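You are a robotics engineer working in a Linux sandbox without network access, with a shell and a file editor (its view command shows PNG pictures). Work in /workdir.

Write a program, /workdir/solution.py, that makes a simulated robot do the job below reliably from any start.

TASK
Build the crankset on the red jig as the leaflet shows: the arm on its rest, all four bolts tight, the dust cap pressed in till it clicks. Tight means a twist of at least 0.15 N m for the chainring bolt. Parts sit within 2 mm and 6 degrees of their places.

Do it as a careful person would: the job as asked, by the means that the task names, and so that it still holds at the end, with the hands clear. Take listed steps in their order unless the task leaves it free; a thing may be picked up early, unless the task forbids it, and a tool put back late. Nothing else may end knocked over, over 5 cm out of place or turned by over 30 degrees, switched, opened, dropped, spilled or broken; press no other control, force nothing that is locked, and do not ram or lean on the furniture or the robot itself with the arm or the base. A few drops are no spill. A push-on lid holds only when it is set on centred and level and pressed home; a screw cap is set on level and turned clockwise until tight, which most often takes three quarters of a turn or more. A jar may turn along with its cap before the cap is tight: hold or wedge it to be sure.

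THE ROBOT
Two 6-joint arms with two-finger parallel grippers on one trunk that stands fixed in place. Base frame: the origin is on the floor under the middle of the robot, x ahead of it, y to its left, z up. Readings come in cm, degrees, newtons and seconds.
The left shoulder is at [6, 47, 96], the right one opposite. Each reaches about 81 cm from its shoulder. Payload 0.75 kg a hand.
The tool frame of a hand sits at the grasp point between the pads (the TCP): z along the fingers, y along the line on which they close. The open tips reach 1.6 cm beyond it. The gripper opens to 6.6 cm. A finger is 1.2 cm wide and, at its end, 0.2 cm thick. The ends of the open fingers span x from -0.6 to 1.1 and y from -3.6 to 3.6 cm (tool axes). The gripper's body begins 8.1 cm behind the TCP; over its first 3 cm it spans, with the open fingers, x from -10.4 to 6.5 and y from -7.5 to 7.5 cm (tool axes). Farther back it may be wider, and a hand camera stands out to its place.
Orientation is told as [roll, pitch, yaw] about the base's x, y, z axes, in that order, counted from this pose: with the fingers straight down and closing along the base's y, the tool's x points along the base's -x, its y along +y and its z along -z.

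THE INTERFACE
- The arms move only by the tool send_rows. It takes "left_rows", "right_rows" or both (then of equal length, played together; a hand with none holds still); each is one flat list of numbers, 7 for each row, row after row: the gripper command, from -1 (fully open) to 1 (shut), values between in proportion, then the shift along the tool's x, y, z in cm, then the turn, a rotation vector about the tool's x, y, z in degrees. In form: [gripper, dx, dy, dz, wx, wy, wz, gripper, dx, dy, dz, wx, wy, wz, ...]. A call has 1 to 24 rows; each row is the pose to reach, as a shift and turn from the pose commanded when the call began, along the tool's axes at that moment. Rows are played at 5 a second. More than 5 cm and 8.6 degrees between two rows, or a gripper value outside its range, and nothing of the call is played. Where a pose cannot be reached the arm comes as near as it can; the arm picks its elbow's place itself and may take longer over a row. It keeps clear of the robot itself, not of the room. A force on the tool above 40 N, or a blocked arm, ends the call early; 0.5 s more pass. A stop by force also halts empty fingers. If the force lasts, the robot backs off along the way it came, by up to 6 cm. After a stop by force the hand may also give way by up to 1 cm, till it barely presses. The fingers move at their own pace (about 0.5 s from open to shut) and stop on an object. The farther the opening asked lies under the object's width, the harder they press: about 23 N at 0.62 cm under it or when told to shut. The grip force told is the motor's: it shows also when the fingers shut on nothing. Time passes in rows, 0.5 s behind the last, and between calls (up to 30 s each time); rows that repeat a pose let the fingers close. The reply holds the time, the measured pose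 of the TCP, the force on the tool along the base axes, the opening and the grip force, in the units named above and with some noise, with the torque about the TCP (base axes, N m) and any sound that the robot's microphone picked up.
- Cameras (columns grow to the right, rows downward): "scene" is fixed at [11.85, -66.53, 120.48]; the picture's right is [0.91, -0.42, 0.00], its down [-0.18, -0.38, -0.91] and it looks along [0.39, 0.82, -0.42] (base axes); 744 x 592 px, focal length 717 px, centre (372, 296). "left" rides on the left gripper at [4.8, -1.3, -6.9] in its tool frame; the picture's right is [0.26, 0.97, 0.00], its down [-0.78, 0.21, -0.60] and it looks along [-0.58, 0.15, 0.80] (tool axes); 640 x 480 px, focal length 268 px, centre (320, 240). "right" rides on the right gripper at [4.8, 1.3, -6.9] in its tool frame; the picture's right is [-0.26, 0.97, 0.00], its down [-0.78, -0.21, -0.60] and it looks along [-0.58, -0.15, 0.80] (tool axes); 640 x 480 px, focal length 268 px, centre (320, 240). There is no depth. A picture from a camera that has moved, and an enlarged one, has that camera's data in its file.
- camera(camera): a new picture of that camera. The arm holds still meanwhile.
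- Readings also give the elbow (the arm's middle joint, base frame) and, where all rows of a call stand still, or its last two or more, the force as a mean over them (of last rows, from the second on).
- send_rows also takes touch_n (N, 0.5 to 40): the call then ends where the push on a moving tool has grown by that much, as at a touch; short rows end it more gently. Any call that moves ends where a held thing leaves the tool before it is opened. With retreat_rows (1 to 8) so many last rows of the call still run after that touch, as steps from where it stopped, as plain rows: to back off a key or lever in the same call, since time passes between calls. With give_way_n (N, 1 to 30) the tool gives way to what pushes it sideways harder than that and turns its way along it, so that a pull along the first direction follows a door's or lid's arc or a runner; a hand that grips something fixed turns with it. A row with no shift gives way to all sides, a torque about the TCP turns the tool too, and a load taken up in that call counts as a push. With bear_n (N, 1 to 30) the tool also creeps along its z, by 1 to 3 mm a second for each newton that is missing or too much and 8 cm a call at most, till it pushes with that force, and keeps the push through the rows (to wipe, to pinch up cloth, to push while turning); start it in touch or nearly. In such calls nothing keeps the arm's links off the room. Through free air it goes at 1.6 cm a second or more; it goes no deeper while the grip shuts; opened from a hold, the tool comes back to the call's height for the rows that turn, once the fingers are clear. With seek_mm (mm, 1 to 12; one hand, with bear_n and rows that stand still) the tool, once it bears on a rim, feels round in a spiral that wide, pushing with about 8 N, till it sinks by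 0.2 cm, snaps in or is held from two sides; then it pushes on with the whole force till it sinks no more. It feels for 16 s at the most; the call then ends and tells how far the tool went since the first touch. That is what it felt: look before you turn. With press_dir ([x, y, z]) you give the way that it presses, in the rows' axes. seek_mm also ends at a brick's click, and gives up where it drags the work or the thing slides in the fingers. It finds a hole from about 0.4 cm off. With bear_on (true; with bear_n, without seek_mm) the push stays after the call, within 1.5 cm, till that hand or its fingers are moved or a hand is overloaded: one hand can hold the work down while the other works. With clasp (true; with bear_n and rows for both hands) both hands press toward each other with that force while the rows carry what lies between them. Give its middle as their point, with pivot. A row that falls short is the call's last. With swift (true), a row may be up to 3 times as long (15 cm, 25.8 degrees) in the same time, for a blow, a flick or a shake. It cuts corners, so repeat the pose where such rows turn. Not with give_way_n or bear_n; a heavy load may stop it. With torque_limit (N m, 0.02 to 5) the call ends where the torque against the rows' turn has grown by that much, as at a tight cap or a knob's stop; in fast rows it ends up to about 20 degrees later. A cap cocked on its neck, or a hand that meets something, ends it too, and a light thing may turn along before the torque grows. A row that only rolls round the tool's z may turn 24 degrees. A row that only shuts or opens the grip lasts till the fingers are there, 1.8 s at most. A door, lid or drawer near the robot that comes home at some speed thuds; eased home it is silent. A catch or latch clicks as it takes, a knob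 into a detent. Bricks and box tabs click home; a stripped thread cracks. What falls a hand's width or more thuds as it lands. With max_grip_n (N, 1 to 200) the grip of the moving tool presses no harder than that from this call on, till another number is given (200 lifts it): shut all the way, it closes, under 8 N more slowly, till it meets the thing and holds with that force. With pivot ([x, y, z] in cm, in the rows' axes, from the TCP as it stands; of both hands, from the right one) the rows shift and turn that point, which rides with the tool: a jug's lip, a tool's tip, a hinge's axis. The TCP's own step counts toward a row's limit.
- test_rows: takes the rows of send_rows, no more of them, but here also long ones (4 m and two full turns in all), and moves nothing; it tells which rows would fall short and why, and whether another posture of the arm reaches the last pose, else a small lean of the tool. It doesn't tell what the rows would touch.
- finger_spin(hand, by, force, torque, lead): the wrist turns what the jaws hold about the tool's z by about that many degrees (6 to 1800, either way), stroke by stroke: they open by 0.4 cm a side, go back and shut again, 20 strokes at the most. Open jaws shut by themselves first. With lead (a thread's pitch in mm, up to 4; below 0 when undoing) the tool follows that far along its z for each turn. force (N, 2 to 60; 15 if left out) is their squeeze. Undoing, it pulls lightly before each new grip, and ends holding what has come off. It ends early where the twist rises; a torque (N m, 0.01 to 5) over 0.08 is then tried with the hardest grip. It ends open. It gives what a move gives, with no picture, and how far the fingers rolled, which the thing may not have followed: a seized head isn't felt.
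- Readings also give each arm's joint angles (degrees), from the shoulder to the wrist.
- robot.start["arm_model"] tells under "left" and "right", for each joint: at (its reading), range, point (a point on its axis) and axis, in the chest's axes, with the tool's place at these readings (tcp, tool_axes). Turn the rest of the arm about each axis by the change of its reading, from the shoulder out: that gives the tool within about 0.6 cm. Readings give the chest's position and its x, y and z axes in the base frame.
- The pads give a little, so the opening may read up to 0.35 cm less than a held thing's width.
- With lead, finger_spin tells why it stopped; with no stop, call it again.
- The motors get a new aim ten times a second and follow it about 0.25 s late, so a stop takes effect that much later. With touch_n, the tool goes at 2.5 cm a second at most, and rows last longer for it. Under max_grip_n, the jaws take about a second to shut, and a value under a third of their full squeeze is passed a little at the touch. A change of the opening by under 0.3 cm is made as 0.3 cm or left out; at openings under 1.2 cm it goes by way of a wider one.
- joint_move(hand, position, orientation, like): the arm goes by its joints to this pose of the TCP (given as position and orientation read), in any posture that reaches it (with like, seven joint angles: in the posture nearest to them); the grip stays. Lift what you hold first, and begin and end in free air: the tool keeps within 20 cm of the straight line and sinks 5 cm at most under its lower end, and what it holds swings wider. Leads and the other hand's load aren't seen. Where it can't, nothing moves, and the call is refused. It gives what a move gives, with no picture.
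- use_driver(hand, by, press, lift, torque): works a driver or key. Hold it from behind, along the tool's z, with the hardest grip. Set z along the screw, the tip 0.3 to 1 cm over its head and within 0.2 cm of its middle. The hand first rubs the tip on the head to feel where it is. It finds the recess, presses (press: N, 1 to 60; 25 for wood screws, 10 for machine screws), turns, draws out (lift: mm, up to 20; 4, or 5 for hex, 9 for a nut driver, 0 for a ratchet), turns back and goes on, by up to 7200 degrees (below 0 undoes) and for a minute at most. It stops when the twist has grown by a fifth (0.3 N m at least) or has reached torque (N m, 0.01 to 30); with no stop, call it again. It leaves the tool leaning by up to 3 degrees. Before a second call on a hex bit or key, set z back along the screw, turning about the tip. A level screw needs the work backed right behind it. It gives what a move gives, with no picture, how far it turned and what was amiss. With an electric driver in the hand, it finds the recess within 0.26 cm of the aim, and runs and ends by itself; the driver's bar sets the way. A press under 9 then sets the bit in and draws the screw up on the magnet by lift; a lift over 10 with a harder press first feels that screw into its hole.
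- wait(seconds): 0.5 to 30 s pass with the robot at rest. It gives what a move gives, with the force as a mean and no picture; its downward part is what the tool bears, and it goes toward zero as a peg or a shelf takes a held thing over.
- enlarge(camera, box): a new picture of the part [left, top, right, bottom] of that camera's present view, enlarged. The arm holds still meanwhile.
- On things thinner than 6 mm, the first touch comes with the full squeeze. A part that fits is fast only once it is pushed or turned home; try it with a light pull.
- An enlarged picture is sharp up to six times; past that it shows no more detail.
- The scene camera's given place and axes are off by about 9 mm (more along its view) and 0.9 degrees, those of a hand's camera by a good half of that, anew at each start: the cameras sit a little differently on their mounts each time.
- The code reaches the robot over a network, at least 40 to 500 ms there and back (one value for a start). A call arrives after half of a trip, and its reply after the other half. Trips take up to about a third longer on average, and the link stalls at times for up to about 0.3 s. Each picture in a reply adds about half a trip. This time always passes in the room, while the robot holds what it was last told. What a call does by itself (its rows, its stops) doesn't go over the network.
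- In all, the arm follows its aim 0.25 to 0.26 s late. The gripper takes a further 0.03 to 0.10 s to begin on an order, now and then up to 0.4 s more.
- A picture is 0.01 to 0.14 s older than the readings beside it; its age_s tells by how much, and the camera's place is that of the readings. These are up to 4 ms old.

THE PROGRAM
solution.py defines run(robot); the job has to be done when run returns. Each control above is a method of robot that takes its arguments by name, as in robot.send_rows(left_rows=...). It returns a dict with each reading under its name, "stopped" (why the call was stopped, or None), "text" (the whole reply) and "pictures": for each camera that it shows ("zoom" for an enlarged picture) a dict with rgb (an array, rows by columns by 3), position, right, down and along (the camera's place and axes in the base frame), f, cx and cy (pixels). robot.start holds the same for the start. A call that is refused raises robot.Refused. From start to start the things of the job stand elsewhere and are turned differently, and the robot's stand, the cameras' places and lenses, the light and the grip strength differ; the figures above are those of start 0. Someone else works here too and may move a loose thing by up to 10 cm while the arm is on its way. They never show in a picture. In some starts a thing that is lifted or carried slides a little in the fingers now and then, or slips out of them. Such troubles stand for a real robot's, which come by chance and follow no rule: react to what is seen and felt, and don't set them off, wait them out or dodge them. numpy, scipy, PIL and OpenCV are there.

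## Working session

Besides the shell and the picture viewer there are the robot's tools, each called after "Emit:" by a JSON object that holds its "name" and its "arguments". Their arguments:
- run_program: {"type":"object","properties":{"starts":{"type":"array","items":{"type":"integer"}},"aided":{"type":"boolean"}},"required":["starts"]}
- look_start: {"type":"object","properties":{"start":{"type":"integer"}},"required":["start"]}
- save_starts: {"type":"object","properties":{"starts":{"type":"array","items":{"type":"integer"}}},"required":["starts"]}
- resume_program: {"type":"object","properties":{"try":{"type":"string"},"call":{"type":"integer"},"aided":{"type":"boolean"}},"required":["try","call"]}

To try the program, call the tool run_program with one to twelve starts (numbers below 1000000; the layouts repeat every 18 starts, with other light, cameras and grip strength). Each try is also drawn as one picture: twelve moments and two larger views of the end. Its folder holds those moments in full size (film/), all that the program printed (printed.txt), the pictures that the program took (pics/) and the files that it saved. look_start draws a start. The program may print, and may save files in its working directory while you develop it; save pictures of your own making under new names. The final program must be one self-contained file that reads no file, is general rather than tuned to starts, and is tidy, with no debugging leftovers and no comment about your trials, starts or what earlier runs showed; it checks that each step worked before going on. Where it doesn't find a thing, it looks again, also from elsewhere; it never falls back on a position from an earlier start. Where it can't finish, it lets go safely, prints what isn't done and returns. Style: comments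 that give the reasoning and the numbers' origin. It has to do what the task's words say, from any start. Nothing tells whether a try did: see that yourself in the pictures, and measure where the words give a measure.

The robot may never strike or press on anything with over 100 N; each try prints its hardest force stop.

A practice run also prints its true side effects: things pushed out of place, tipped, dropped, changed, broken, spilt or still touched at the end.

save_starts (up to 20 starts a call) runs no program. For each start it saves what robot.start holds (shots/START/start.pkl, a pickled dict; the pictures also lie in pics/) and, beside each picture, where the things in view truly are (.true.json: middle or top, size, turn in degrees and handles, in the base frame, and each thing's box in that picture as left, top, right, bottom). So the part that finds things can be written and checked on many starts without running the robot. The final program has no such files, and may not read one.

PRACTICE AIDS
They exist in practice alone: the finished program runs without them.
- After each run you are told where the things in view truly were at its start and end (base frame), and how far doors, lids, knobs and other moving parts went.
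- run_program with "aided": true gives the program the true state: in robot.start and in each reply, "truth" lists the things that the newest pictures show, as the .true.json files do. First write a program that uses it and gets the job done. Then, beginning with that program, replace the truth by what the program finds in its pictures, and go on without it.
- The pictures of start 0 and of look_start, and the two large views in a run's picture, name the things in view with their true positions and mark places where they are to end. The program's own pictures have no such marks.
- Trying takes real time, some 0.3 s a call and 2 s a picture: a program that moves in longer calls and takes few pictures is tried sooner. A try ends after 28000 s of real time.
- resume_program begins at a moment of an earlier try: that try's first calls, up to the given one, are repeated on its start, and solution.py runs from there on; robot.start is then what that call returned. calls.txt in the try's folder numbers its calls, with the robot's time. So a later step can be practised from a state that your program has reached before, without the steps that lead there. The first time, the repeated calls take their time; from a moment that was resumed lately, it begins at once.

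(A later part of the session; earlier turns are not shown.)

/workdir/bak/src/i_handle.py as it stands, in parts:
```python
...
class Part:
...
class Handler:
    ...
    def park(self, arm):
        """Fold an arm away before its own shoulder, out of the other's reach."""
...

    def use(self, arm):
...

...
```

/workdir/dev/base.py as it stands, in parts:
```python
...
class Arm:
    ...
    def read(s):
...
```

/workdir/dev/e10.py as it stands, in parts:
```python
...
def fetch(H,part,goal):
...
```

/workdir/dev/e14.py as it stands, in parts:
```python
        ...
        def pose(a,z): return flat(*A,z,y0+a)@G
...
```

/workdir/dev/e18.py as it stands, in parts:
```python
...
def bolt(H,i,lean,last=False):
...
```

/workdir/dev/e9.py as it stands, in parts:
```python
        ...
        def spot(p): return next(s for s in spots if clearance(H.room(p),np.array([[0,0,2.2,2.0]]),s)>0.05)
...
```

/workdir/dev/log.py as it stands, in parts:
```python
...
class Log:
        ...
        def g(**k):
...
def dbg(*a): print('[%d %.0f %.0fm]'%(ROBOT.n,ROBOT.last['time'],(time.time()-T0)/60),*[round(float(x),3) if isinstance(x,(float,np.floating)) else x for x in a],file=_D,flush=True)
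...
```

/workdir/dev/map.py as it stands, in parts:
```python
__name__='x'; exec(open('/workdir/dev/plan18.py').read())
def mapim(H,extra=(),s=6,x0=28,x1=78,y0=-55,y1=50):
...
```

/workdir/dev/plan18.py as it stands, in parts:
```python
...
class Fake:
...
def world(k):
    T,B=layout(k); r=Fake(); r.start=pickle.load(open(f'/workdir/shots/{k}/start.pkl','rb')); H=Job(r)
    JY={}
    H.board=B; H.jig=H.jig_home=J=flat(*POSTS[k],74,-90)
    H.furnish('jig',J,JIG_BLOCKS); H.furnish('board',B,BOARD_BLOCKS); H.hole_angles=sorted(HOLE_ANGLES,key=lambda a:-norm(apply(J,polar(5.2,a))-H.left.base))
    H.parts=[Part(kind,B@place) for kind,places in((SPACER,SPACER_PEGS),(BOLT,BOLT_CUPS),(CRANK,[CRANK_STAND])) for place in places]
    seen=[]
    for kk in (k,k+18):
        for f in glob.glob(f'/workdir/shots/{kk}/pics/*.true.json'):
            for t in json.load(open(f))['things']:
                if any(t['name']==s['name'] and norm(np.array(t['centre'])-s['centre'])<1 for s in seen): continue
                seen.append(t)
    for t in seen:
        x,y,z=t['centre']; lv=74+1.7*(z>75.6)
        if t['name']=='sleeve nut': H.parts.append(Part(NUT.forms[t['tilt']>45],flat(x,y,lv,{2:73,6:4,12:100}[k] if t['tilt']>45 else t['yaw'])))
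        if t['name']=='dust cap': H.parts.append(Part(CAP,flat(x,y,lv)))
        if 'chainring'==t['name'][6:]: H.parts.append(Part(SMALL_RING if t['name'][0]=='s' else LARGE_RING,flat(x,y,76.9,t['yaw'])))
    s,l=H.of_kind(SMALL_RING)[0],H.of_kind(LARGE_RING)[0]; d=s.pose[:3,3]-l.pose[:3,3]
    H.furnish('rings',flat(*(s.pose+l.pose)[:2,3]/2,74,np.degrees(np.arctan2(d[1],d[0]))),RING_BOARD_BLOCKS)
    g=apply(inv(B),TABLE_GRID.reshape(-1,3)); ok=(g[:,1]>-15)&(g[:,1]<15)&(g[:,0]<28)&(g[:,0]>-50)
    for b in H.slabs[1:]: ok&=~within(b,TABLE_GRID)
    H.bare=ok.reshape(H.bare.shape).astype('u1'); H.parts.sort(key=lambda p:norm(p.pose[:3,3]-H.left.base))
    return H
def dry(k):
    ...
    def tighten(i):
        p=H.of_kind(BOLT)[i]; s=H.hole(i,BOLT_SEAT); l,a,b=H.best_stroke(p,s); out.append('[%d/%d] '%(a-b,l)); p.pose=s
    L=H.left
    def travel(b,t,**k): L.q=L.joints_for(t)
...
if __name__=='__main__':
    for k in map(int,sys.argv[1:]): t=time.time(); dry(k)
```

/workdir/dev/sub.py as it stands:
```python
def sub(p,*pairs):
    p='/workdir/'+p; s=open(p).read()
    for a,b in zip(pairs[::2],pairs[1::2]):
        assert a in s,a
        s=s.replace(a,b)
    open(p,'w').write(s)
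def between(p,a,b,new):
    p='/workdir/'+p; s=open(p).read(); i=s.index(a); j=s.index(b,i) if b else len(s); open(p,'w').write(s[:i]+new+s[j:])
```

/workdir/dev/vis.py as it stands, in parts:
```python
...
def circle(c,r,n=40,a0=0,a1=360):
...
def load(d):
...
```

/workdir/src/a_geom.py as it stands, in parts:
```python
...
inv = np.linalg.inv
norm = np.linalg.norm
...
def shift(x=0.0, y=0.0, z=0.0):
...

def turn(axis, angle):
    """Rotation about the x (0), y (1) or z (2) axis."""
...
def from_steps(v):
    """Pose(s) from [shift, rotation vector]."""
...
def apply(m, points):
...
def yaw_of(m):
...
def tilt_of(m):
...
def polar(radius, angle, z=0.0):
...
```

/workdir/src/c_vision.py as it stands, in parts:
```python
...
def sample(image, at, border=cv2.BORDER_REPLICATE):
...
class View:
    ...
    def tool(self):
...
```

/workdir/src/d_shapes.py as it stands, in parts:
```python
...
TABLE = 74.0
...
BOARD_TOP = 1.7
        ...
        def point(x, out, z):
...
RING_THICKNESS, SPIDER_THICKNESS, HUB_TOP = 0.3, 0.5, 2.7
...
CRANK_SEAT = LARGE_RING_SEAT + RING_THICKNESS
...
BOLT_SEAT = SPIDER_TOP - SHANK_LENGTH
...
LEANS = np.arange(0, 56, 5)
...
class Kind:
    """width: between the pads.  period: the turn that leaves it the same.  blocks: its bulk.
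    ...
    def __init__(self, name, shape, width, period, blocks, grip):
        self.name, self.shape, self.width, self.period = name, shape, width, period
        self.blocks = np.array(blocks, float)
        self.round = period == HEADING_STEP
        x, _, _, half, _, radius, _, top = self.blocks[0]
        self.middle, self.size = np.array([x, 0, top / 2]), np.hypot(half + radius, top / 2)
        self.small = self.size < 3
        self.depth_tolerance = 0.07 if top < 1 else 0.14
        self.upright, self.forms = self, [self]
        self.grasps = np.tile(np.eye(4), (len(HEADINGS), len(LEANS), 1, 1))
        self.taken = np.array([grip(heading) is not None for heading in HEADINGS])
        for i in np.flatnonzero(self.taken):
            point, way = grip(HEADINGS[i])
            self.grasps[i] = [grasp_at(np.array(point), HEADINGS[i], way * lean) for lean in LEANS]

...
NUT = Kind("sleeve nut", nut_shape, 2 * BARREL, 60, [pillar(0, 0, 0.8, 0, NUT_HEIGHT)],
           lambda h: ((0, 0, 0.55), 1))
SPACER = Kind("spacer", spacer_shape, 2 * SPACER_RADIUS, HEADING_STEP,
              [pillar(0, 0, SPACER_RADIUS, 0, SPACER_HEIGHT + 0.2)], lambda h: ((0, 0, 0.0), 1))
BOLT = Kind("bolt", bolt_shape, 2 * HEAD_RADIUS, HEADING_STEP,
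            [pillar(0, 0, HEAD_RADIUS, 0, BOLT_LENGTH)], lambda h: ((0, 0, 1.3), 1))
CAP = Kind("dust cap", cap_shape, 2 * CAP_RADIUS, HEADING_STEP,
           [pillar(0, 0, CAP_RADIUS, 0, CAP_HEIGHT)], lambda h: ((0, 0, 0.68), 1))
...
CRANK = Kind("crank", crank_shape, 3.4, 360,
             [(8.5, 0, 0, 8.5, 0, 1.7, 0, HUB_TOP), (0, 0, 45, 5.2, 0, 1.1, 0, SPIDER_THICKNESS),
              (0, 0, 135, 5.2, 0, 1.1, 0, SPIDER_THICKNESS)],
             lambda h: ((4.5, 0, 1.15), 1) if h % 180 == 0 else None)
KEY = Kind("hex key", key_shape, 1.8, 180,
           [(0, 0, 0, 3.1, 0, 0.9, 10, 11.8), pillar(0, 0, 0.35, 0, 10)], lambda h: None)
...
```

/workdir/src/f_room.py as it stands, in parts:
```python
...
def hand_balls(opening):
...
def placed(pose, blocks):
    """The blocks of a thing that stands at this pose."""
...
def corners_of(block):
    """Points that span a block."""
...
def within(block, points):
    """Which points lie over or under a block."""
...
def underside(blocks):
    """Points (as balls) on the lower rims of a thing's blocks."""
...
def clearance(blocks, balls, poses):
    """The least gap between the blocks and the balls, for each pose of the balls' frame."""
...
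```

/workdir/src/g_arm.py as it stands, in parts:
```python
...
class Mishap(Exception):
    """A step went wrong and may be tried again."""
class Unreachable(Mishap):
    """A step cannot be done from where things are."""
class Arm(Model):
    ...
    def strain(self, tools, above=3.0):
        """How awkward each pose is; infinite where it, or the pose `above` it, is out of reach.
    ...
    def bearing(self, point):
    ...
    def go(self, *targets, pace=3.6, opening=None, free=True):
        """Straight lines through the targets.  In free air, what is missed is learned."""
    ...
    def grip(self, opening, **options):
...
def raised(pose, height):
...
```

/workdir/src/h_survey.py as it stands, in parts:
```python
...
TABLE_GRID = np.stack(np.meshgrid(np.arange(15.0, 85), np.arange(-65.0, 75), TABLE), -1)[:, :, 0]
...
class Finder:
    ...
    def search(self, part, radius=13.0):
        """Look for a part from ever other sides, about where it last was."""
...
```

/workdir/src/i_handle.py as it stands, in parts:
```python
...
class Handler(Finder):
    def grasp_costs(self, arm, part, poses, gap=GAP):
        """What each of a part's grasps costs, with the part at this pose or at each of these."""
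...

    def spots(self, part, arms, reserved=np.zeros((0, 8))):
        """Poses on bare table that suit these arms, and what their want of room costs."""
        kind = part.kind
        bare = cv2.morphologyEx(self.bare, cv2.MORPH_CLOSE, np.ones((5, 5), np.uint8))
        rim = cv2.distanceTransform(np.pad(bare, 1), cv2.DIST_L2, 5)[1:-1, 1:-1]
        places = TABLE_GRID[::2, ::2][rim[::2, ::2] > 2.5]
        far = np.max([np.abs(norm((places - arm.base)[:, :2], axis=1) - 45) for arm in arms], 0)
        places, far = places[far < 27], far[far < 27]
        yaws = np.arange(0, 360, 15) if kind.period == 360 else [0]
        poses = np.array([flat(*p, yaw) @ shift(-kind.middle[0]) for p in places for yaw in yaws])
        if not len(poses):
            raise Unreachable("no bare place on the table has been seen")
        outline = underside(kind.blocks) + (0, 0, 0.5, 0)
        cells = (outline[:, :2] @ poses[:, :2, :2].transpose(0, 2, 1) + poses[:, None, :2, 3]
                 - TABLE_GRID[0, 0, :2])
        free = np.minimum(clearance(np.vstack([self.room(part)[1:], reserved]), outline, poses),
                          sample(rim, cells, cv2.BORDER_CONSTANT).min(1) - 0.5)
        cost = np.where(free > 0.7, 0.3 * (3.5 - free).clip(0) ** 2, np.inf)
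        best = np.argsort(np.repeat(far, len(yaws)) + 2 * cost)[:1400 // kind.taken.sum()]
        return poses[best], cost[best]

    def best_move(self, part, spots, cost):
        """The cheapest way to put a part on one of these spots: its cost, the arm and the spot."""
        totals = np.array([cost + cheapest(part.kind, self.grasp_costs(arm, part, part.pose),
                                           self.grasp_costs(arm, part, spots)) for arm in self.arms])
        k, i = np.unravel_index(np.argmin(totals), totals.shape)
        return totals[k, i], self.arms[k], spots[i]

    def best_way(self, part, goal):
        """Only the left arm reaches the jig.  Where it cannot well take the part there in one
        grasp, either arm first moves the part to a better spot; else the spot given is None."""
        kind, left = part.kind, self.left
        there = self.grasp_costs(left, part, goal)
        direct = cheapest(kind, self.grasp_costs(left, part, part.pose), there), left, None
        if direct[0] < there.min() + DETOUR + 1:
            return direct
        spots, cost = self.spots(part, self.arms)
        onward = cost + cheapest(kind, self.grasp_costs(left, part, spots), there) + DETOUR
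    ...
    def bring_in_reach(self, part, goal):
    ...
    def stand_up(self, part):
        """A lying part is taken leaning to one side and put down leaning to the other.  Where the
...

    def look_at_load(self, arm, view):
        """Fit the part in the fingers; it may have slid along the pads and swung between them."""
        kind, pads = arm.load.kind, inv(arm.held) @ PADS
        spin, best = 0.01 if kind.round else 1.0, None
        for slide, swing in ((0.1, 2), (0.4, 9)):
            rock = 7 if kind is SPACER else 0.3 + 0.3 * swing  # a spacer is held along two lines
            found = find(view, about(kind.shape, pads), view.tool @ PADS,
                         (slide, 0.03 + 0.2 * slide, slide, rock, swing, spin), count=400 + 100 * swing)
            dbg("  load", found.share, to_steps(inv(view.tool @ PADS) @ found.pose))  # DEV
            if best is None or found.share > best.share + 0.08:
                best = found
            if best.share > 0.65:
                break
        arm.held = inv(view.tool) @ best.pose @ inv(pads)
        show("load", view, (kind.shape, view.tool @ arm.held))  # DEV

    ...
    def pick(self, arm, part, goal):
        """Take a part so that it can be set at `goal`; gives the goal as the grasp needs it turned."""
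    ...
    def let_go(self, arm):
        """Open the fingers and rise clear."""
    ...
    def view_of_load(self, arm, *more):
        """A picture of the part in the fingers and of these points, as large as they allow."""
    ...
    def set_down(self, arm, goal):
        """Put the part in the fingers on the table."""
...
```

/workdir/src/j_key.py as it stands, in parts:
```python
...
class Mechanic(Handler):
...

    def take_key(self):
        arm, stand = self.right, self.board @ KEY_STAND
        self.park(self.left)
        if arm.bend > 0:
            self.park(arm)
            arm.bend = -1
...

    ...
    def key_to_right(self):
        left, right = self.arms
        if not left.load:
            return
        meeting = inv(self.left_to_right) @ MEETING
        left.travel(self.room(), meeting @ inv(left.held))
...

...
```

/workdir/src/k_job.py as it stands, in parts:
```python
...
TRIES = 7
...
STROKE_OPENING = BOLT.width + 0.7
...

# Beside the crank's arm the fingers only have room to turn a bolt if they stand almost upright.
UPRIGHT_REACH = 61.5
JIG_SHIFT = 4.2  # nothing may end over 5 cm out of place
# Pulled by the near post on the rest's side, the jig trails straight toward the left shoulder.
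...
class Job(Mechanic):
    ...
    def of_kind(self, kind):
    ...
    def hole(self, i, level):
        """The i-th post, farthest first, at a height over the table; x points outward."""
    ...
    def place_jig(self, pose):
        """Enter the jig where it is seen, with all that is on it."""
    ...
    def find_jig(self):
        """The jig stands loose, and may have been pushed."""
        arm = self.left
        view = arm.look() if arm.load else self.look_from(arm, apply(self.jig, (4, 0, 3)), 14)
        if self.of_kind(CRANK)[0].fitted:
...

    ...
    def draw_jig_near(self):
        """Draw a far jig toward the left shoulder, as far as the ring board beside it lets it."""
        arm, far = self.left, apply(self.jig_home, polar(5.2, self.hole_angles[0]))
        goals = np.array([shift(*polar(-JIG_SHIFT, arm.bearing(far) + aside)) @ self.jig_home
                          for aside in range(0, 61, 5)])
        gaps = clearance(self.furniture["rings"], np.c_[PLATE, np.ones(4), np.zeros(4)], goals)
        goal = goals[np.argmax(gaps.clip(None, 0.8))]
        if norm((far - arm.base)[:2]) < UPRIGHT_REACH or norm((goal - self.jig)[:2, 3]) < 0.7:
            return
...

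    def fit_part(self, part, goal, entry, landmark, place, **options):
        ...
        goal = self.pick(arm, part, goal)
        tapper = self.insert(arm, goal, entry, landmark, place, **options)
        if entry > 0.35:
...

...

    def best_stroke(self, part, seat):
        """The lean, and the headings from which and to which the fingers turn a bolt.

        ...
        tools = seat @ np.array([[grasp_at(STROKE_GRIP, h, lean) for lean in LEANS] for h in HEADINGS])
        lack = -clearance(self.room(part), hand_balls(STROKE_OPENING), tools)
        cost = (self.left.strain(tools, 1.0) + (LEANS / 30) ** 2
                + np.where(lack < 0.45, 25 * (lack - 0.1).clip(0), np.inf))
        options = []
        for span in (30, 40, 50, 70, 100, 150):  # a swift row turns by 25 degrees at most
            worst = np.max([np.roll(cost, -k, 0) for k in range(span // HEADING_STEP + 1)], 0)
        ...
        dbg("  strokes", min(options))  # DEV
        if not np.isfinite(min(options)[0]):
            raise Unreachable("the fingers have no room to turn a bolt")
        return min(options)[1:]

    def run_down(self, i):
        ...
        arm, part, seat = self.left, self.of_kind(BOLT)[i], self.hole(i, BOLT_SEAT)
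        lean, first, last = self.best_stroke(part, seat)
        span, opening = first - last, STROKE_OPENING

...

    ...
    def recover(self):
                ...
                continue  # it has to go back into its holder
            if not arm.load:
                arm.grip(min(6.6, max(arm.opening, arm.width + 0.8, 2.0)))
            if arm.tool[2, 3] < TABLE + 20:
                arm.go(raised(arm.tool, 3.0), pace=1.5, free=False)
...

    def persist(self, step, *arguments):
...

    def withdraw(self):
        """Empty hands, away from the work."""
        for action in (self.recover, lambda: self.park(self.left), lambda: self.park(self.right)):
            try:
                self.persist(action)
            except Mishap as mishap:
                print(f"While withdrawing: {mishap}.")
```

View /tmp/a.png

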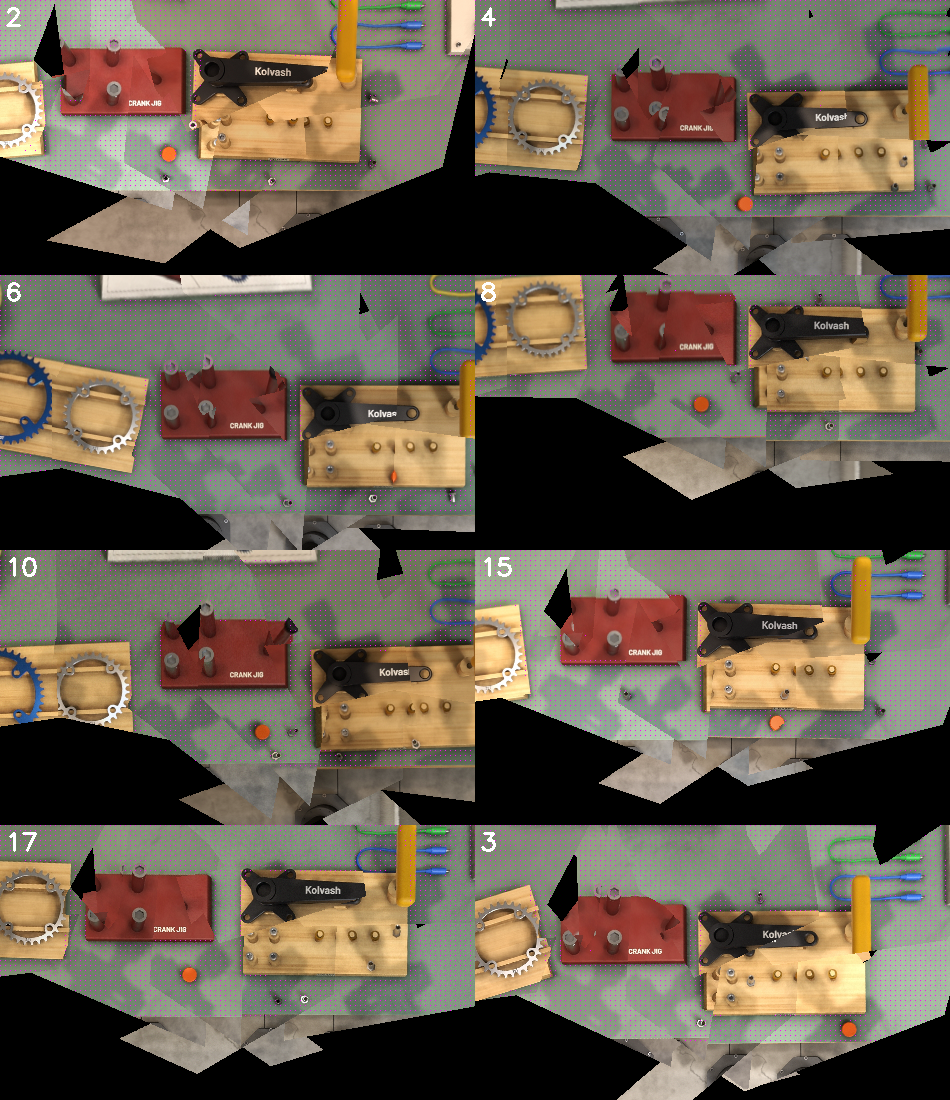

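```bash
cd /workdir; python3 - <<'E'
exec(open('dev/sub.py').read())
between('src/i_handle.py',"    def spots(","    def best_move(",'''    def spots(self, part, arms, reserved=np.zeros((0, 8))):
        """Poses on bare table that suit these arms, and what their want of room costs.

        The crank may jut out over the table's front edge, as long as its feet are on the table.
        """
        kind, known = part.kind, self.bare.copy()
        for slab in self.slabs[1:]:
            known |= within(slab, TABLE_GRID).reshape(known.shape)
        known = cv2.morphologyEx(known, cv2.MORPH_CLOSE, np.ones((5, 5), np.uint8))
        rim = cv2.distanceTransform(np.pad(known, 1), cv2.DIST_L2, 5)[1:-1, 1:-1]
        vacant = (known | (known.cumsum(1) == 0)).astype(np.float32)
        step = 2 if kind.small else 1
        places = TABLE_GRID[::step, ::step][(rim * self.bare)[::step, ::step] > 2.5]
        far = np.max([np.abs(norm((places - arm.base)[:, :2], axis=1) - 45) for arm in arms], 0)
        yaws = np.arange(0, 360, 5 + 10 * kind.small) if kind.period == 360 else [0]
        nearest = np.argsort(far)[:400]
        if not len(nearest):
            raise Unreachable("no bare place on the table has been seen")
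        poses = (from_steps(np.pad(places[nearest], ((0, 0), (0, 3))))[:, None]
                 @ np.array([turn(2, yaw) @ shift(-kind.grip_x) for yaw in yaws])).reshape(-1, 4, 4)
        outline = underside(kind.blocks) + (0, 0, 0.8, 0)

        def least(chart, points):
            cells = (points[:, :2] @ poses[:, :2, :2].transpose(0, 2, 1) + poses[:, None, :2, 3]
                     - TABLE_GRID[0, 0, :2])
            return sample(chart, cells, cv2.BORDER_CONSTANT).min(1)

        free = np.minimum(least(rim, CRANK_FEET if kind is CRANK else outline) - 0.7,
                          9 * least(vacant, outline))
        room, ok = np.vstack([self.room(part)[1:], reserved]), free > 0.7
        if ok.any():
            free[ok] = np.minimum(free[ok], clearance(room, outline, poses[ok]))
        cost = np.where(free > 0.7, 0.3 * (3.5 - free).clip(0) ** 2, np.inf)
        best = np.argsort(np.repeat(far[nearest], len(yaws)) + 2 * cost)[:1400 // kind.taken.sum()]
        return poses[best], cost[best]

''')
sub('src/d_shapes.py',"[(8.5, 0, 0, 8.5, 0, 1.7, 0, HUB_TOP),","[(8.5, 0, 0, 8.5, 0, 1.7, 1.2, HUB_TOP),",
"""KEY = Kind(""","""CRANK_FEET = np.array([(3.0, -2.2), (3.0, 2.2), (17.0, 0.0)])  # it tips onto its arm's end
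KEY = Kind(""",
"""            self.grasps[i] = [""","""            self.grip_x = point[0]
            self.grasps[i] = [""")
sub('src/k_job.py',"def best_stroke(self, part, seat):","def best_stroke(self, room, seat):",
'"""The lean, and the headings from which and to which the fingers turn a bolt.','"""Its cost, the lean, and the headings from which and to which the fingers turn a bolt.',
"-clearance(self.room(part), hand_balls(STROKE_OPENING), tools)","-clearance(room, hand_balls(STROKE_OPENING), tools)",
"""        if not np.isfinite(min(options)[0]):
            raise Unreachable("the fingers have no room to turn a bolt")
        return min(options)[1:]
""","""        return min(options)
""",
"""        lean, first, last = self.best_stroke(part, seat)
""","""        cost, lean, first, last = self.best_stroke(self.room(part), seat)
        if not np.isfinite(cost):
            raise Unreachable("the fingers have no room to turn a bolt")
""",
"""# Beside the crank's arm the fingers only have room to turn a bolt if they stand almost upright.
UPRIGHT_REACH = 61.5
""","""CRAMPED = 8.0  # the cost of a stroke in which the fingers would brush the crank's arm
""",
'''        """Draw a far jig toward the left shoulder, as far as the ring board beside it lets it."""
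        arm, far = self.left, apply(self.jig_home, polar(5.2, self.hole_angles[0]))
        goals = np.array([shift(*polar(-JIG_SHIFT, arm.bearing(far) + aside)) @ self.jig_home
''','''        """Beside the crank's arm, only fingers that stand almost upright can turn a bolt.  Where
        that is out of reach, the jig is drawn toward the shoulder, or as the ring board lets it."""
        arm, far = self.left, self.jig_home @ turn(2, self.hole_angles[0]) @ shift(5.2, 0, BOLT_SEAT)
        if self.best_stroke(placed(raised(self.jig_home, CRANK_SEAT), CRANK.blocks), far)[0] < CRAMPED:
            return
        goals = np.array([shift(*polar(-JIG_SHIFT, arm.bearing(far[:3, 3]) + aside)) @ self.jig_home
''',"if norm((far - arm.base)[:2]) < UPRIGHT_REACH or norm((goal - self.jig)[:2, 3]) < 0.7:","if norm((goal - self.jig)[:2, 3]) < 0.7:")
sub('dev/plan18.py',"l,a,b=H.best_stroke(p,s); out.append('[%d/%d] '%(a-b,l))","c,l,a,b=H.best_stroke(H.room(p),s); out.append('[%d/%d c%.1f] '%(a-b,l,c))",
"ok=(g[:,1]>-15)&","ok=(TABLE_GRID.reshape(-1,3)[:,0]>J[0,3]-20.5)&","t=time.time(); dry(k)","t=time.time(); dry(k); print('      %.0fs'%(time.time()-t))")
E
(python3 dev/plan18.py 0 1 2 3 4 5 6 7 8 > /tmp/p1 2>&1 & python3 dev/plan18.py 9 10 11 12 13 14 15 16 17 > /tmp/p2 2>&1; wait); cat /tmp/p1 /tmp/p2 | sed 's/SM:.*LA/LA/; s/BO:[^[]*//; s/\] [^[]*\[/][/g' | tr -d '\n' | sed 's/ \+/ /g; s/[0-9]s/&\n/g'
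```

```text
 0 DR:SL:l2/20 r2/20>l0/10 r2/20>l0/5 r2/20>l0/5 LA:l0/5 CR:l0/0>Dr8/40>Cl2/10 [50/15 c5.1][100/15 c2.3][70/0 c2.5][150/0 c1.5] DU:l0/5 33s
 1 DR:SL:l1/10 l0/5 r0/10>l0/5 r1/10>l0/5 LA:l0/0 CR:r1/10>Cl1/10 [50/15 c4.1][150/5 c1.8][70/0 c2.5][150/0 c1.5] DU:r1/5>Dl0/5 22s
 2 DR:SL:l1/15 l2/25 r1/10>l1/15 Ur5/30>r1/15>l0/10 LA:l0/0 CR:r9/45>Cl2/10 [50/15 c5.1][100/15 c2.3][70/0 c2.5][150/0 c1.5] DU:l0/10 30s
 3 DR:SL:l1/15 r1/10>l0/5 r3/20>l0/0 r7/40>l0/0 LA:l0/0 CR:r2/20>Cl1/5 [50/15 c4.1][150/5 c1.8][70/0 c2.5][150/0 c1.5] DU:r1/10>Dl0/5 22s
 4 DR:drag(-3.3,2.6) SL:r0/0>l1/15 r0/5>l0/10 r0/0>l1/10 r2/10>l0/5 LA:l0/0 CR:r2/20>Cl1/15 [50/10 c5.4][150/5 c1.9][70/0 c2.7][150/0 c1.5] DU:l1/20 27s
 5 DR:SL:l0/0 r0/5>l0/0 r0/5>l0/0 r0/5>l0/0 LA:l0/0 CR:r1/10>Cl0/0 [70/0 c2.5][150/0 c1.5][70/0 c2.5][150/0 c1.5] DU:l0/0 23s
 6 DR:drag(-3.7,2.0) SL:l2/25 r0/0>l0/5 Ur1/0>Ur5/30>r0/0>l0/5 r0/0>l0/5 LA:l0/0 CR:r1/0>Cl1/10 [50/10 c5.5][150/5 c1.6][70/10 c2.9][150/0 c1.5] DU:r0/0>Dl0/5 38s
 7 DR:SL:l0/10 l0/5 r1/5>C(retry)r5/35>l0/0 r1/0>l0/10 LA:l0/0 CR:l0/5 [70/5 c3.6][150/0 c1.5][70/0 c2.6][150/0 c1.5] DU:l2/25 23s
 8 DR:r1/20>drag(-3.5,2.3) SL:l4/35 r0/10>l3/30 r6/35>C(retry)r4/30>l3/30 r9/40>l3/30 LA:l1/15 CR:l1/10>Cl10/45 [30/0 cinf][70/35 c4.3][50/25 c4.1][100/15 c2.4] DU:l2/25 45s
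 9 DR:SL:r0/0>l1/15 r2/25>l0/5 r0/0>l0/5 r1/0>l0/5 LA:l0/0 CR:r1/10>Cl1/15 [50/10 c5.9][100/10 c1.9][70/10 c2.8][150/0 c1.5] DU:l1/20 28s
10 DR:drag(-3.2,2.8) SL:l1/25 r0/5>l1/10 r1/5>l0/10 r0/5>l0/10 LA:l0/0 CR:r1/0>Cl2/20 [30/20 c8.3][100/15 c2.4][70/20 c3.3][150/0 c1.5] DU:l1/20 33s
11 DR:SL:r0/5>l0/10 r0/10>l0/0 r0/0>l0/5 r7/40>l0/0 LA:l0/0 CR:r3/25>Cl0/5 [70/5 c3.6][150/0 c1.5][70/0 c2.6][150/0 c1.5] DU:l0/0 24s
12 DR:drag(-3.0,2.9) SL:r0/0>l1/15 r0/0>l0/5 r1/0>l0/5 Ur4/30>r0/5>l0/0 LA:l0/0 CR:r0/0>Cl1/10 [50/10 c5.3][150/0 c1.6][70/0 c2.8][150/0 c1.5] DU:r1/0>Dl0/5 33s
13 DR:SL:l0/10 l2/25 r0/5>l0/10 r6/35>l0/0 LA:l0/0 CR:r2/0>Cl0/5 [70/5 c3.6][150/0 c1.5][70/0 c2.6][150/0 c1.5] DU:l0/0 21s
14 DR:SL:l2/20 l1/15 l3/25 r2/15>l0/5 LA:l0/5 CR:r6/40>Cl4/20 [40/20 c6.6][70/20 c2.9][70/10 c2.7][150/0 c1.5] DU:l1/20 35s
15 DR:SL:l2/20 r1/15>l1/15 r2/15>l0/10 r6/35>l0/0 LA:l0/5 CR:r4/30>Cl3/20 [40/20 c6.6][70/20 c2.9][70/10 c2.7][150/0 c1.5] DU:r1/15>Dl1/15 29s
16 DR:SL:l1/15 r0/0>l0/5 r0/0>l0/5 r1/0>l0/5 LA:l0/0 CR:r1/10>Cl1/15 [50/10 c5.9][100/10 c1.9][70/10 c2.8][150/0 c1.5] DU:r0/0>Dl0/5 25s
17 DR:SL:l3/30 r0/10>l1/15 r0/10>l1/15 r2/20>l0/5 LA:l0/5 CR:l0/5>Dr5/25>Cl3/20 [40/20 c6.6][70/20 c2.9][70/10 c2.7][150/0 c1.5] DU:l1/10 40s
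```

```bash
cd /workdir; python3 - <<'E'
exec(open('dev/sub.py').read())
sub('src/k_job.py',"lack < 0.45","lack < 0.6","for span in (30, 40,","for span in (20, 30, 40,")
E
cat > /tmp/cr.py <<'E'
exec(open('/workdir/dev/plan18.py').read().split("def dry")[0])
ims=[]
for k in (0,2,14,17,5,8):
    H=world(k); H.parts=[p for p in H.parts if p.kind.upright not in(NUT,CAP,SPACER)]; c=H.of_kind(CRANK)[0]; goal=raised(H.jig,CRANK_SEAT)
    if k==8: H.place_jig(shift(-3.5,2.3)@H.jig); goal=raised(H.jig,CRANK_SEAT); print(H.best_stroke(placed(goal,CRANK.blocks),H.hole(0,BOLT_SEAT)))
    t=time.time(); cost,arm,spot=H.best_way(c,goal); t=time.time()-t; S,C=H.spots(c,H.arms)
    r=H.grasp_costs(H.right,c,spot); l=H.grasp_costs(H.left,c,spot)
    print(k,'%.1f %.1fs'%(cost,t),spot[:2,3],round(yaw_of(spot)),'finite',np.isfinite(C).sum(),'R',r[[0,18]].min(1),LEANS[r[[0,18]].argmin(1)],'L',l[[0,18]].min(1),LEANS[l[[0,18]].argmin(1)],'R pick',H.grasp_costs(H.right,c,c.pose)[[0,18]].round(0).tolist())
    s=6; im=np.full((40*s,75*s,3),255,'u1'); f=lambda P:np.c_[(40-P[:,1])*s,(68-P[:,0])*s].astype(np.int32)
    for p in f(TABLE_GRID[H.bare>0]): cv2.circle(im,tuple(map(int,p)),0,(0,200,0))
    for b in H.room()[1:]: cv2.polylines(im,[cv2.convexHull(f(corners_of(b)))],True,(0,0,0))
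    for b in placed(spot,CRANK.blocks): cv2.polylines(im,[cv2.convexHull(f(corners_of(b)))],True,(0,0,255))
    cv2.putText(im,str(k),(5,25),0,.8,(255,0,0),2); ims.append(im)
cv2.imwrite('/tmp/a.png',np.vstack([np.hstack(ims[i:i+2]) for i in range(0,6,2)]))
E
rm -f /tmp/a.png; python3 /tmp/cr.py
```

```text
0 14.6 6.1s [44.54 18.23] -110 finite 700 R [inf  4.] [ 0 40] L [0.38 1.03] [0 0] R pick [[inf, inf, inf, inf, inf, inf, inf, inf, inf, inf, inf, inf], [inf, inf, inf, inf, inf, inf, 4.0, 3.0, 4.0, 4.0, 5.0, inf]]
2 13.7 6.2s [41.78 14.43] -100 finite 700 R [ inf 2.11] [ 0 35] L [0.23 1.32] [0 0] R pick [[inf, inf, inf, inf, inf, inf, inf, inf, inf, inf, inf, inf], [inf, inf, inf, inf, inf, inf, inf, inf, 5.0, 5.0, 6.0, inf]]
14 11.4 6.4s [41.78  8.43] -100 finite 700 R [ inf 0.88] [ 0 20] L [0.3  1.62] [5 0] R pick [[inf, inf, inf, inf, inf, inf, inf, inf, inf, inf, inf, inf], [inf, inf, inf, inf, inf, 3.0, 3.0, 3.0, 3.0, 4.0, 5.0, inf]]
17 10.8 7.3s [42.78  6.43] -100 finite 700 R [ inf 0.65] [ 0 20] L [0.61 2.81] [15  0] R pick [[inf, inf, inf, inf, inf, inf, inf, inf, inf, inf, inf, inf], [inf, inf, inf, inf, inf, 4.0, 3.0, 3.0, 4.0, 4.0, 5.0, inf]]
5 5.1 7.1s [31.39  8.48] -95 finite 700 R [2.85 0.17] [ 0 10] L [0.1  1.73] [0 0] R pick [[2.0, 3.0, inf, inf, inf, inf, inf, inf, inf, inf, inf, inf], [1.0, 1.0, 0.0, 1.0, 1.0, 1.0, 2.0, 2.0, 3.0, 4.0, 5.0, inf]]
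(np.float64(21.057588753586614), np.int64(40), np.int64(50), np.int64(30))
8 18.7 6.7s [46.78  3.43] -100 finite 700 R [inf 0.8] [ 0 20] L [2.29  inf] [30  0] R pick [[inf, inf, inf, inf, inf, inf, inf, inf, inf, inf, inf, inf], [inf, inf, inf, inf, inf, inf, 4.0, 4.0, 4.0, 5.0, 6.0, inf]]
```

View /tmp/a.png

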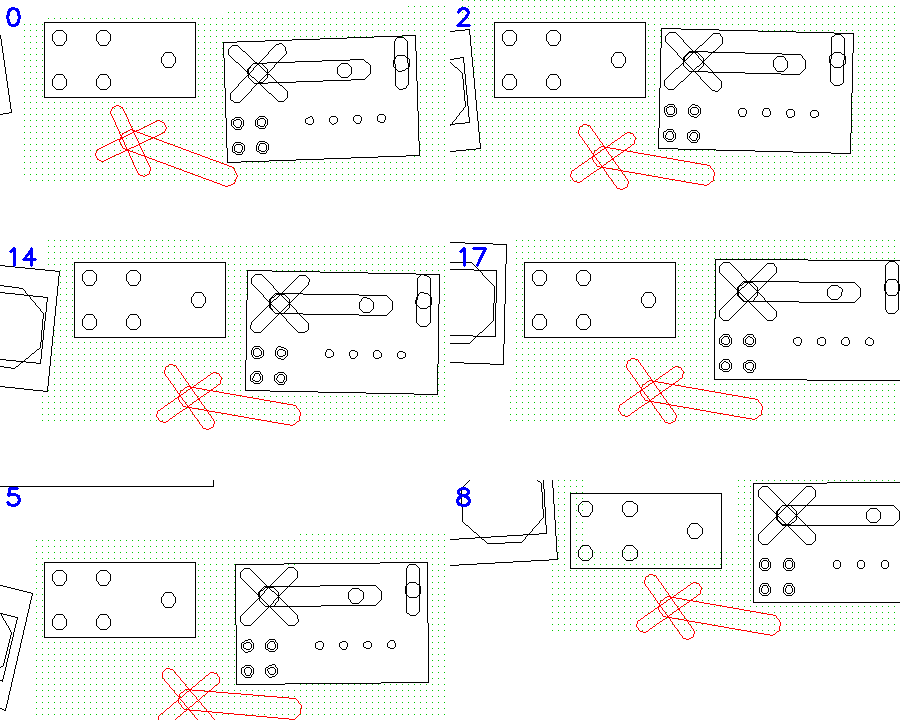

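```bash
cd /workdir; python3 - <<'E'
exec(open('dev/sub.py').read())
between('src/i_handle.py',"        outline = underside(kind.blocks) + (0, 0, 0.8, 0)","    def best_move(",'''        far, outline = np.repeat(far[nearest], len(yaws)), underside(kind.blocks) + (0, 0, 0.8, 0)

        def least(chart, points, at):
            cells = points[:, :2] @ at[:, :2, :2].transpose(0, 2, 1) + at[:, None, :2, 3]
            return sample(chart, cells - TABLE_GRID[0, 0, :2], cv2.BORDER_CONSTANT).min(1)

        room = np.vstack([self.room(part)[1:], reserved])
        free = least(rim, CRANK_FEET if kind is CRANK else outline, poses) - 0.7
        for points in (outline[::13], outline):  # a few points weed out most poses cheaply
            ok = free > 0.7
            if ok.any():
                free[ok] = np.minimum.reduce([free[ok], 9 * least(vacant, points, poses[ok]),
                                              clearance(room, points, poses[ok])])
        cost = np.where(free > 0.7, 0.3 * (3.5 - free).clip(0) ** 2, np.inf)
        best = np.argsort(far + 2 * cost)[:1400 // kind.taken.sum()]
        return poses[best], cost[best]

''')
sub('src/i_handle.py',"    def look_at_load(",'''    def fetch(self, part, goal):
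        """Get a part into the left hand, wherever and however it lies; gives the goal as pick does."""
        if part.lost:
            self.search(part)
        for _ in range(3):
            if part.kind is not part.kind.upright:
                self.stand_up(part)
        if part.kind is not part.kind.upright:
            raise Mishap(f"the {part.kind.name} still lies on its side")
        self.bring_in_reach(part, goal)
        return self.pick(self.left, part, goal)

    def look_at_load(''')
between('src/k_job.py',"        arm = self.left\n        if part.lost:","        tapper = self.insert","        arm, goal = self.left, self.fetch(part, goal)\n")
between('src/k_job.py',"    def withdraw(",None,'''    def withdraw(self):
        """Empty hands, away from the work."""
        for action in (self.key_to_right, self.return_key, self.abandon_key,
                       lambda: self.park(self.left), lambda: self.park(self.right)):
            try:
                self.persist(action)
            except Mishap as mishap:
                print(f"While withdrawing: {mishap}.")


''')
sub('src/j_key.py',"""        if not left.load:
            return
        meeting""","""        if not self.has_key(left):
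            return
        meeting""","""        if not arm.load:
            return
        self.park(self.left)""","""        if not self.has_key(arm):
            return
        self.park(self.left)""",
"    def take_key(self):\n",'''    def has_key(self, arm):
        return arm.load is not None and arm.load.kind is KEY

    def take_key(self):
''')
open('src/j_key.py','a').write('''
    def abandon_key(self):
        """A key that will not go back is let go with its tip on the middle of the empty board."""
        for arm in filter(self.has_key, self.arms):
            self.use(arm)
            if arm is self.left:
                places, cost = self.spots(Part(BOLT, np.eye(4)), [arm])
            else:
                places, cost = self.board @ shift(2, 0, BOARD_TOP)[None], np.zeros(1)
            tools = places[:, None] @ np.array([turn(2, a) @ inv(arm.held) for a in range(0, 360, 15)])
            cost = cost[:, None] + arm.strain(tools)
            target = tools[np.unravel_index(np.argmin(cost), cost.shape)]
            arm.go(raised(target, 9), raised(target, 2), target, pace=2)
            arm.load = None
            arm.grip(6.6)
            arm.go(arm.tool @ shift(z=-4), free=False)


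''')
sub('src/j_key.py','is let go with its tip on the middle of the empty board.','is let go with its tip on the table or the empty board.')
E
cat > dev/e21.py <<'E'
def _steps(job):
    S=_S(job)[:8]
    def crank():
        c=job.of_kind(CRANK)[0]; goal=job.fetch(c,raised(job.jig,CRANK_SEAT)); job.look_at_load(job.left,job.view_of_load(job.left)); dbg('tilt',tilt_of(job.left.tool@job.left.held)); job.set_down(job.left,c.pose)
    def topple():
        b=job.of_kind(BOLT)[3]; R=job.right
        if b.pose[2,3]<TABLE+1: return
        S_,C=job.spots(b,job.arms); _,arm,spot=job.best_move(b,S_,C); g=job.pick(arm,b,spot); arm.travel(job.room(),raised(g@turn(2,yaw_of(job.board)*37)@turn(1,22)@turn(2,-yaw_of(job.board)*37)@inv(arm.held),.4)); job.let_go(arm); b.pose=g
    def again():
        b=job.of_kind(BOLT)[3]; g=job.fetch(b,job.hole(3,5)); job.look_at_load(job.left,job.view_of_load(job.left)); job.set_down(job.left,b.pose)
    return S+[('crank',False,crank),('topple',False,topple),('again',False,again)]
_S=Job.steps; Job.steps=_steps; TRIES=5
E
python3 dev/plan18.py 2 7| tail -8; dev/mk.sh dev/main.py dev/e21.py
```

```text
 2 DR:SL:l1/15 l2/25 r1/10>l1/15 Ur5/30>r1/15>l0/10 SM:l0/0 SP:l6/35 r1/15>l1/15 r1/15>l1/10 r1/15>l1/10 LA:l0/0 CR:r9/45>Cl2/10 
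     BO:l1/20 [50/15 c5.1] l1/20 [100/15 c2.3] l1/20 [70/0 c2.5] l2/25 [150/0 c1.5] DU:l0/10 
      20s
 7 DR:SL:l0/10 l0/5 r1/5>C(retry)r5/35>l0/0 r1/0>l0/10 SM:l0/0 SP:r0/5>l0/10 r0/5>l0/10 r0/5>l0/10 r0/5>l0/10 LA:l0/0 CR:l0/5 
     BO:l1/20 [70/5 c3.6] l2/25 [150/0 c1.5] l2/25 [70/0 c2.6] r0/0>l0/5 [150/0 c1.5] DU:l2/25 
      19s
```

Emit:
{"name": "run_program", "arguments": {"starts": [2,6,7,10], "aided": true}}

```text
start 2: the program ran to its end; ended at 366 s after 233 calls; force stops 0; side effects: none; picture: runs/028_start2/film.png
truly, at the start (base frame, cm): small chainring middle [52.4, 44.4, 77.0], turned -85.0 degrees; large chainring middle [50.8, 62.7, 77.0], turned -85.0 degrees; crank middle [57.5, -7.3, 77.8], turned -92.0 degrees; sleeve nut middle [55.0, -29.5, 74.6], turned -21.0 degrees; chainring spacer middle [49.2, -8.7, 76.9], turned -92.0 degrees; sleeve nut middle [42.1, -29.3, 74.8], turned -89.0 degrees; chainring spacer middle [49.1, -12.7, 76.9], turned -92.0 degrees; sleeve nut middle [39.4, 11.9, 74.8], turned -114.0 degrees; chainring spacer middle [49.0, -16.7, 76.9], turned -92.0 degrees; sleeve nut middle [38.6, -9.4, 74.8], turned 44.0 degrees; chainring spacer middle [48.9, -20.7, 76.9], turned -92.0 degrees; dust cap middle [44.1, 11.3, 74.6], turned -58.0 degrees; chainring bolt middle [45.4, 3.4, 76.9], turned -92.0 degrees; chainring bolt middle [45.3, -0.6, 76.9], turned -92.0 degrees; chainring bolt middle [49.6, 3.2, 76.9], turned -92.0 degrees; chainring bolt middle [49.5, -0.8, 76.9], turned -92.0 degrees
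truly, at the end (base frame, cm): small chainring middle [52.4, 44.4, 77.0], turned -85.0 degrees; large chainring middle [50.8, 62.7, 77.0], turned -85.0 degrees; crank middle [39.6, 12.7, 75.2], turned -100.0 degrees; sleeve nut middle [54.3, 30.1, 78.8], turned -30.0 degrees; chainring spacer middle [49.2, -8.7, 76.9], turned -92.0 degrees; sleeve nut middle [54.3, 22.7, 78.8], turned -90.0 degrees; chainring spacer middle [49.1, -12.7, 76.9], turned -92.0 degrees; sleeve nut middle [61.7, 22.7, 78.8], turned -90.0 degrees; chainring spacer middle [49.0, -16.7, 76.9], turned -92.0 degrees; sleeve nut middle [61.7, 30.1, 78.8], turned 90.0 degrees; chainring spacer middle [48.9, -20.7, 76.9], turned -92.0 degrees; dust cap middle [44.1, 11.3, 74.6], turned -58.0 degrees; chainring bolt middle [45.4, 3.4, 76.9], turned -92.0 degrees; chainring bolt middle [45.3, -0.6, 76.9], turned -92.0 degrees; chainring bolt middle [49.6, 3.2, 76.9], turned -92.0 degrees; chainring bolt middle [46.4, 28.6, 75.0], turned -166.0 degrees
Trying again: the bolt is not where it was.
DONE

start 6: the program ran to its end; ended at 334 s after 186 calls; force stops 0; side effects: none; picture: runs/028_start6/film.png
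truly, at the start (base frame, cm): small chainring middle [45.7, 25.2, 77.0], turned -101.0 degrees; large chainring middle [49.2, 43.3, 77.0], turned -101.0 degrees; crank middle [47.1, -27.8, 77.8], turned -90.0 degrees; sleeve nut middle [30.3, -29.5, 74.8], turned -56.0 degrees; chainring spacer middle [38.9, -29.5, 76.9], turned -90.0 degrees; sleeve nut middle [29.1, -12.0, 74.8], turned 3.0 degrees; chainring spacer middle [38.9, -33.5, 76.9], turned -90.0 degrees; sleeve nut middle [30.4, -45.4, 74.6], turned 4.0 degrees; chainring spacer middle [38.9, -37.5, 76.9], turned -90.0 degrees; sleeve nut middle [35.2, -50.5, 74.8], turned -139.0 degrees; chainring spacer middle [38.9, -41.5, 76.9], turned -90.0 degrees; dust cap middle [33.9, -33.6, 76.3], turned -98.0 degrees; chainring bolt middle [34.7, -17.5, 76.9], turned -90.0 degrees; chainring bolt middle [34.7, -21.5, 76.9], turned -90.0 degrees; chainring bolt middle [38.9, -17.5, 76.9], turned -90.0 degrees; chainring bolt middle [38.9, -21.5, 76.9], turned -90.0 degrees
truly, at the end (base frame, cm): small chainring middle [45.7, 25.2, 77.0], turned -101.0 degrees; large chainring middle [49.2, 43.3, 77.0], turned -101.0 degrees; crank middle [47.1, -27.8, 77.8], turned -90.0 degrees; sleeve nut middle [48.7, 12.5, 78.8], turned 30.0 degrees; chainring spacer middle [38.9, -29.5, 76.9], turned -90.0 degrees; sleeve nut middle [48.6, 5.1, 78.8], turned 29.0 degrees; chainring spacer middle [38.9, -33.5, 76.9], turned -90.0 degrees; sleeve nut middle [32.9, -9.4, 74.6], turned -16.0 degrees; chainring spacer middle [38.9, -37.5, 76.9], turned -90.0 degrees; sleeve nut middle [35.2, -50.5, 74.8], turned -139.0 degrees; chainring spacer middle [38.9, -41.5, 76.9], turned -90.0 degrees; dust cap middle [33.9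, -33.6, 76.3], turned -98.0 degrees; chainring bolt middle [34.7, -17.5, 76.9], turned -90.0 degrees; chainring bolt middle [34.7, -21.5, 76.9], turned -90.0 degrees; chainring bolt middle [38.9, -17.5, 76.9], turned -90.0 degrees; chainring bolt middle [38.9, -21.5, 76.9], turned -90.0 degrees
Trying again: the sleeve nut is not in the fingers.
Trying again: the sleeve nut is not in the fingers.
Trying again: the sleeve nut is not in the fingers.
Trying again: the sleeve nut is not in the fingers.
GIVE UP at sleeve nut 3 the sleeve nut is not in the fingers

start 7: the program ran to its end; ended at 477 s after 289 calls; force stops 0; side effects: none; picture: runs/028_start7/film.png
truly, at the start (base frame, cm): small chainring middle [49.2, 38.6, 77.0], turned -78.0 degrees; large chainring middle [45.4, 56.6, 77.0], turned -78.0 degrees; crank middle [47.1, -17.8, 77.8], turned -90.0 degrees; sleeve nut middle [36.8, -0.5, 74.8], turned -82.0 degrees; chainring spacer middle [38.9, -19.5, 76.9], turned -90.0 degrees; sleeve nut middle [47.2, -31.7, 76.5], turned -130.0 degrees; chainring spacer middle [38.9, -23.5, 76.9], turned -90.0 degrees; sleeve nut middle [30.9, -39.3, 74.8], turned -85.0 degrees; chainring spacer middle [38.9, -27.5, 76.9], turned -90.0 degrees; sleeve nut middle [32.6, -2.9, 74.8], turned 142.0 degrees; chainring spacer middle [38.9, -31.5, 76.9], turned -90.0 degrees; dust cap middle [29.7, -12.2, 74.6], turned 45.0 degrees; chainring bolt middle [34.7, -7.5, 76.9], turned -90.0 degrees; chainring bolt middle [34.7, -11.5, 76.9], turned -90.0 degrees; chainring bolt middle [38.9, -7.5, 76.9], turned -90.0 degrees; chainring bolt middle [38.9, -11.5, 76.9], turned -90.0 degrees
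truly, at the end (base frame, cm): small chainring middle [49.2, 38.6, 77.0], turned -78.0 degrees; large chainring middle [45.4, 56.6, 77.0], turned -78.0 degrees; crank middle [30.7, 3.6, 75.2], turned -100.0 degrees; sleeve nut middle [51.7, 12.7, 78.8], turned -90.0 degrees; chainring spacer middle [38.9, -19.5, 76.9], turned -90.0 degrees; sleeve nut middle [44.3, 12.7, 78.8], turned 30.0 degrees; chainring spacer middle [38.9, -23.5, 76.9], turned -90.0 degrees; sleeve nut middle [44.3, 20.1, 78.8], turned -30.0 degrees; chainring spacer middle [38.9, -27.5, 76.9], turned -90.0 degrees; sleeve nut middle [51.7, 20.1, 78.8], turned 150.0 degrees; chainring spacer middle [38.9, -31.5, 76.9], turned -90.0 degrees; dust cap middle [29.7, -12.2, 74.6], turned 45.0 degrees; chainring bolt middle [34.7, -7.5, 76.9], turned -90.0 degrees; chainring bolt middle [34.7, -11.5, 76.9], turned -90.0 degrees; chainring bolt middle [38.9, -7.5, 76.9], turned -90.0 degrees; chainring bolt middle [49.7, -56.0, 74.9], turned -166.0 degrees
Trying again: the sleeve nut cannot be brought to its place, but the crank is now out of the way.
Trying again: the bolt is not where it was.
Trying again: the bolt is not where it was.
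Trying again: the bolt is not where it was.
Trying again: the bolt is not where it was.
SKIP again the bolt is not where it was
DONE

start 10: the program ran to its end; ended at 458 s after 260 calls; force stops 0; side effects: none; picture: runs/028_start10/film.png
truly, at the start (base frame, cm): small chainring middle [46.5, 26.9, 77.0], turned -88.0 degrees; large chainring middle [45.8, 45.3, 77.0], turned -88.0 degrees; crank middle [49.8, -30.0, 77.8], turned -89.0 degrees; sleeve nut middle [38.1, -13.2, 74.8], turned -62.0 degrees; chainring spacer middle [41.6, -31.9, 76.9], turned -89.0 degrees; sleeve nut middle [33.8, -22.6, 74.8], turned 139.0 degrees; chainring spacer middle [41.7, -35.9, 76.9], turned -89.0 degrees; sleeve nut middle [35.6, -38.2, 76.5], turned -78.0 degrees; chainring spacer middle [41.8, -39.9, 76.9], turned -89.0 degrees; sleeve nut middle [33.5, -9.9, 74.8], turned -22.0 degrees; chainring spacer middle [41.9, -43.9, 76.9], turned -89.0 degrees; dust cap middle [38.0, -7.1, 74.6], turned 103.0 degrees; chainring bolt middle [37.2, -20.0, 76.9], turned -89.0 degrees; chainring bolt middle [37.3, -24.0, 76.9], turned -89.0 degrees; chainring bolt middle [41.4, -19.9, 76.9], turned -89.0 degrees; chainring bolt middle [41.5, -23.9, 76.9], turned -89.0 degrees
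truly, at the end (base frame, cm): small chainring middle [46.5, 26.9, 77.0], turned -88.0 degrees; large chainring middle [45.8, 45.3, 77.0], turned -88.0 degrees; crank middle [35.2, -4.3, 75.2], turned -100.0 degrees; sleeve nut middle [54.3, 12.3, 78.8], turned -34.0 degrees; chainring spacer middle [41.6, -31.9, 76.9], turned -89.0 degrees; sleeve nut middle [46.4, 5.4, 78.8], turned -153.0 degrees; chainring spacer middle [41.7, -35.9, 76.9], turned -89.0 degrees; sleeve nut middle [46.9, 12.8, 78.8], turned -34.0 degrees; chainring spacer middle [41.8, -39.9, 76.9], turned -89.0 degrees; sleeve nut middle [53.8, 5.0, 78.8], turned 26.0 degrees; chainring spacer middle [41.9, -43.9, 76.9], turned -89.0 degrees; dust cap middle [38.0, -7.1, 74.6], turned 103.0 degrees; chainring bolt middle [37.2, -20.0, 76.9], turned -89.0 degrees; chainring bolt middle [37.3, -24.0, 76.9], turned -89.0 degrees; chainring bolt middle [41.4, -19.9, 76.9], turned -89.0 degrees; chainring bolt middle [40.4, -5.0, 75.0], turned -127.0 degrees
Trying again: the bolt is not where it was.
DONE
```

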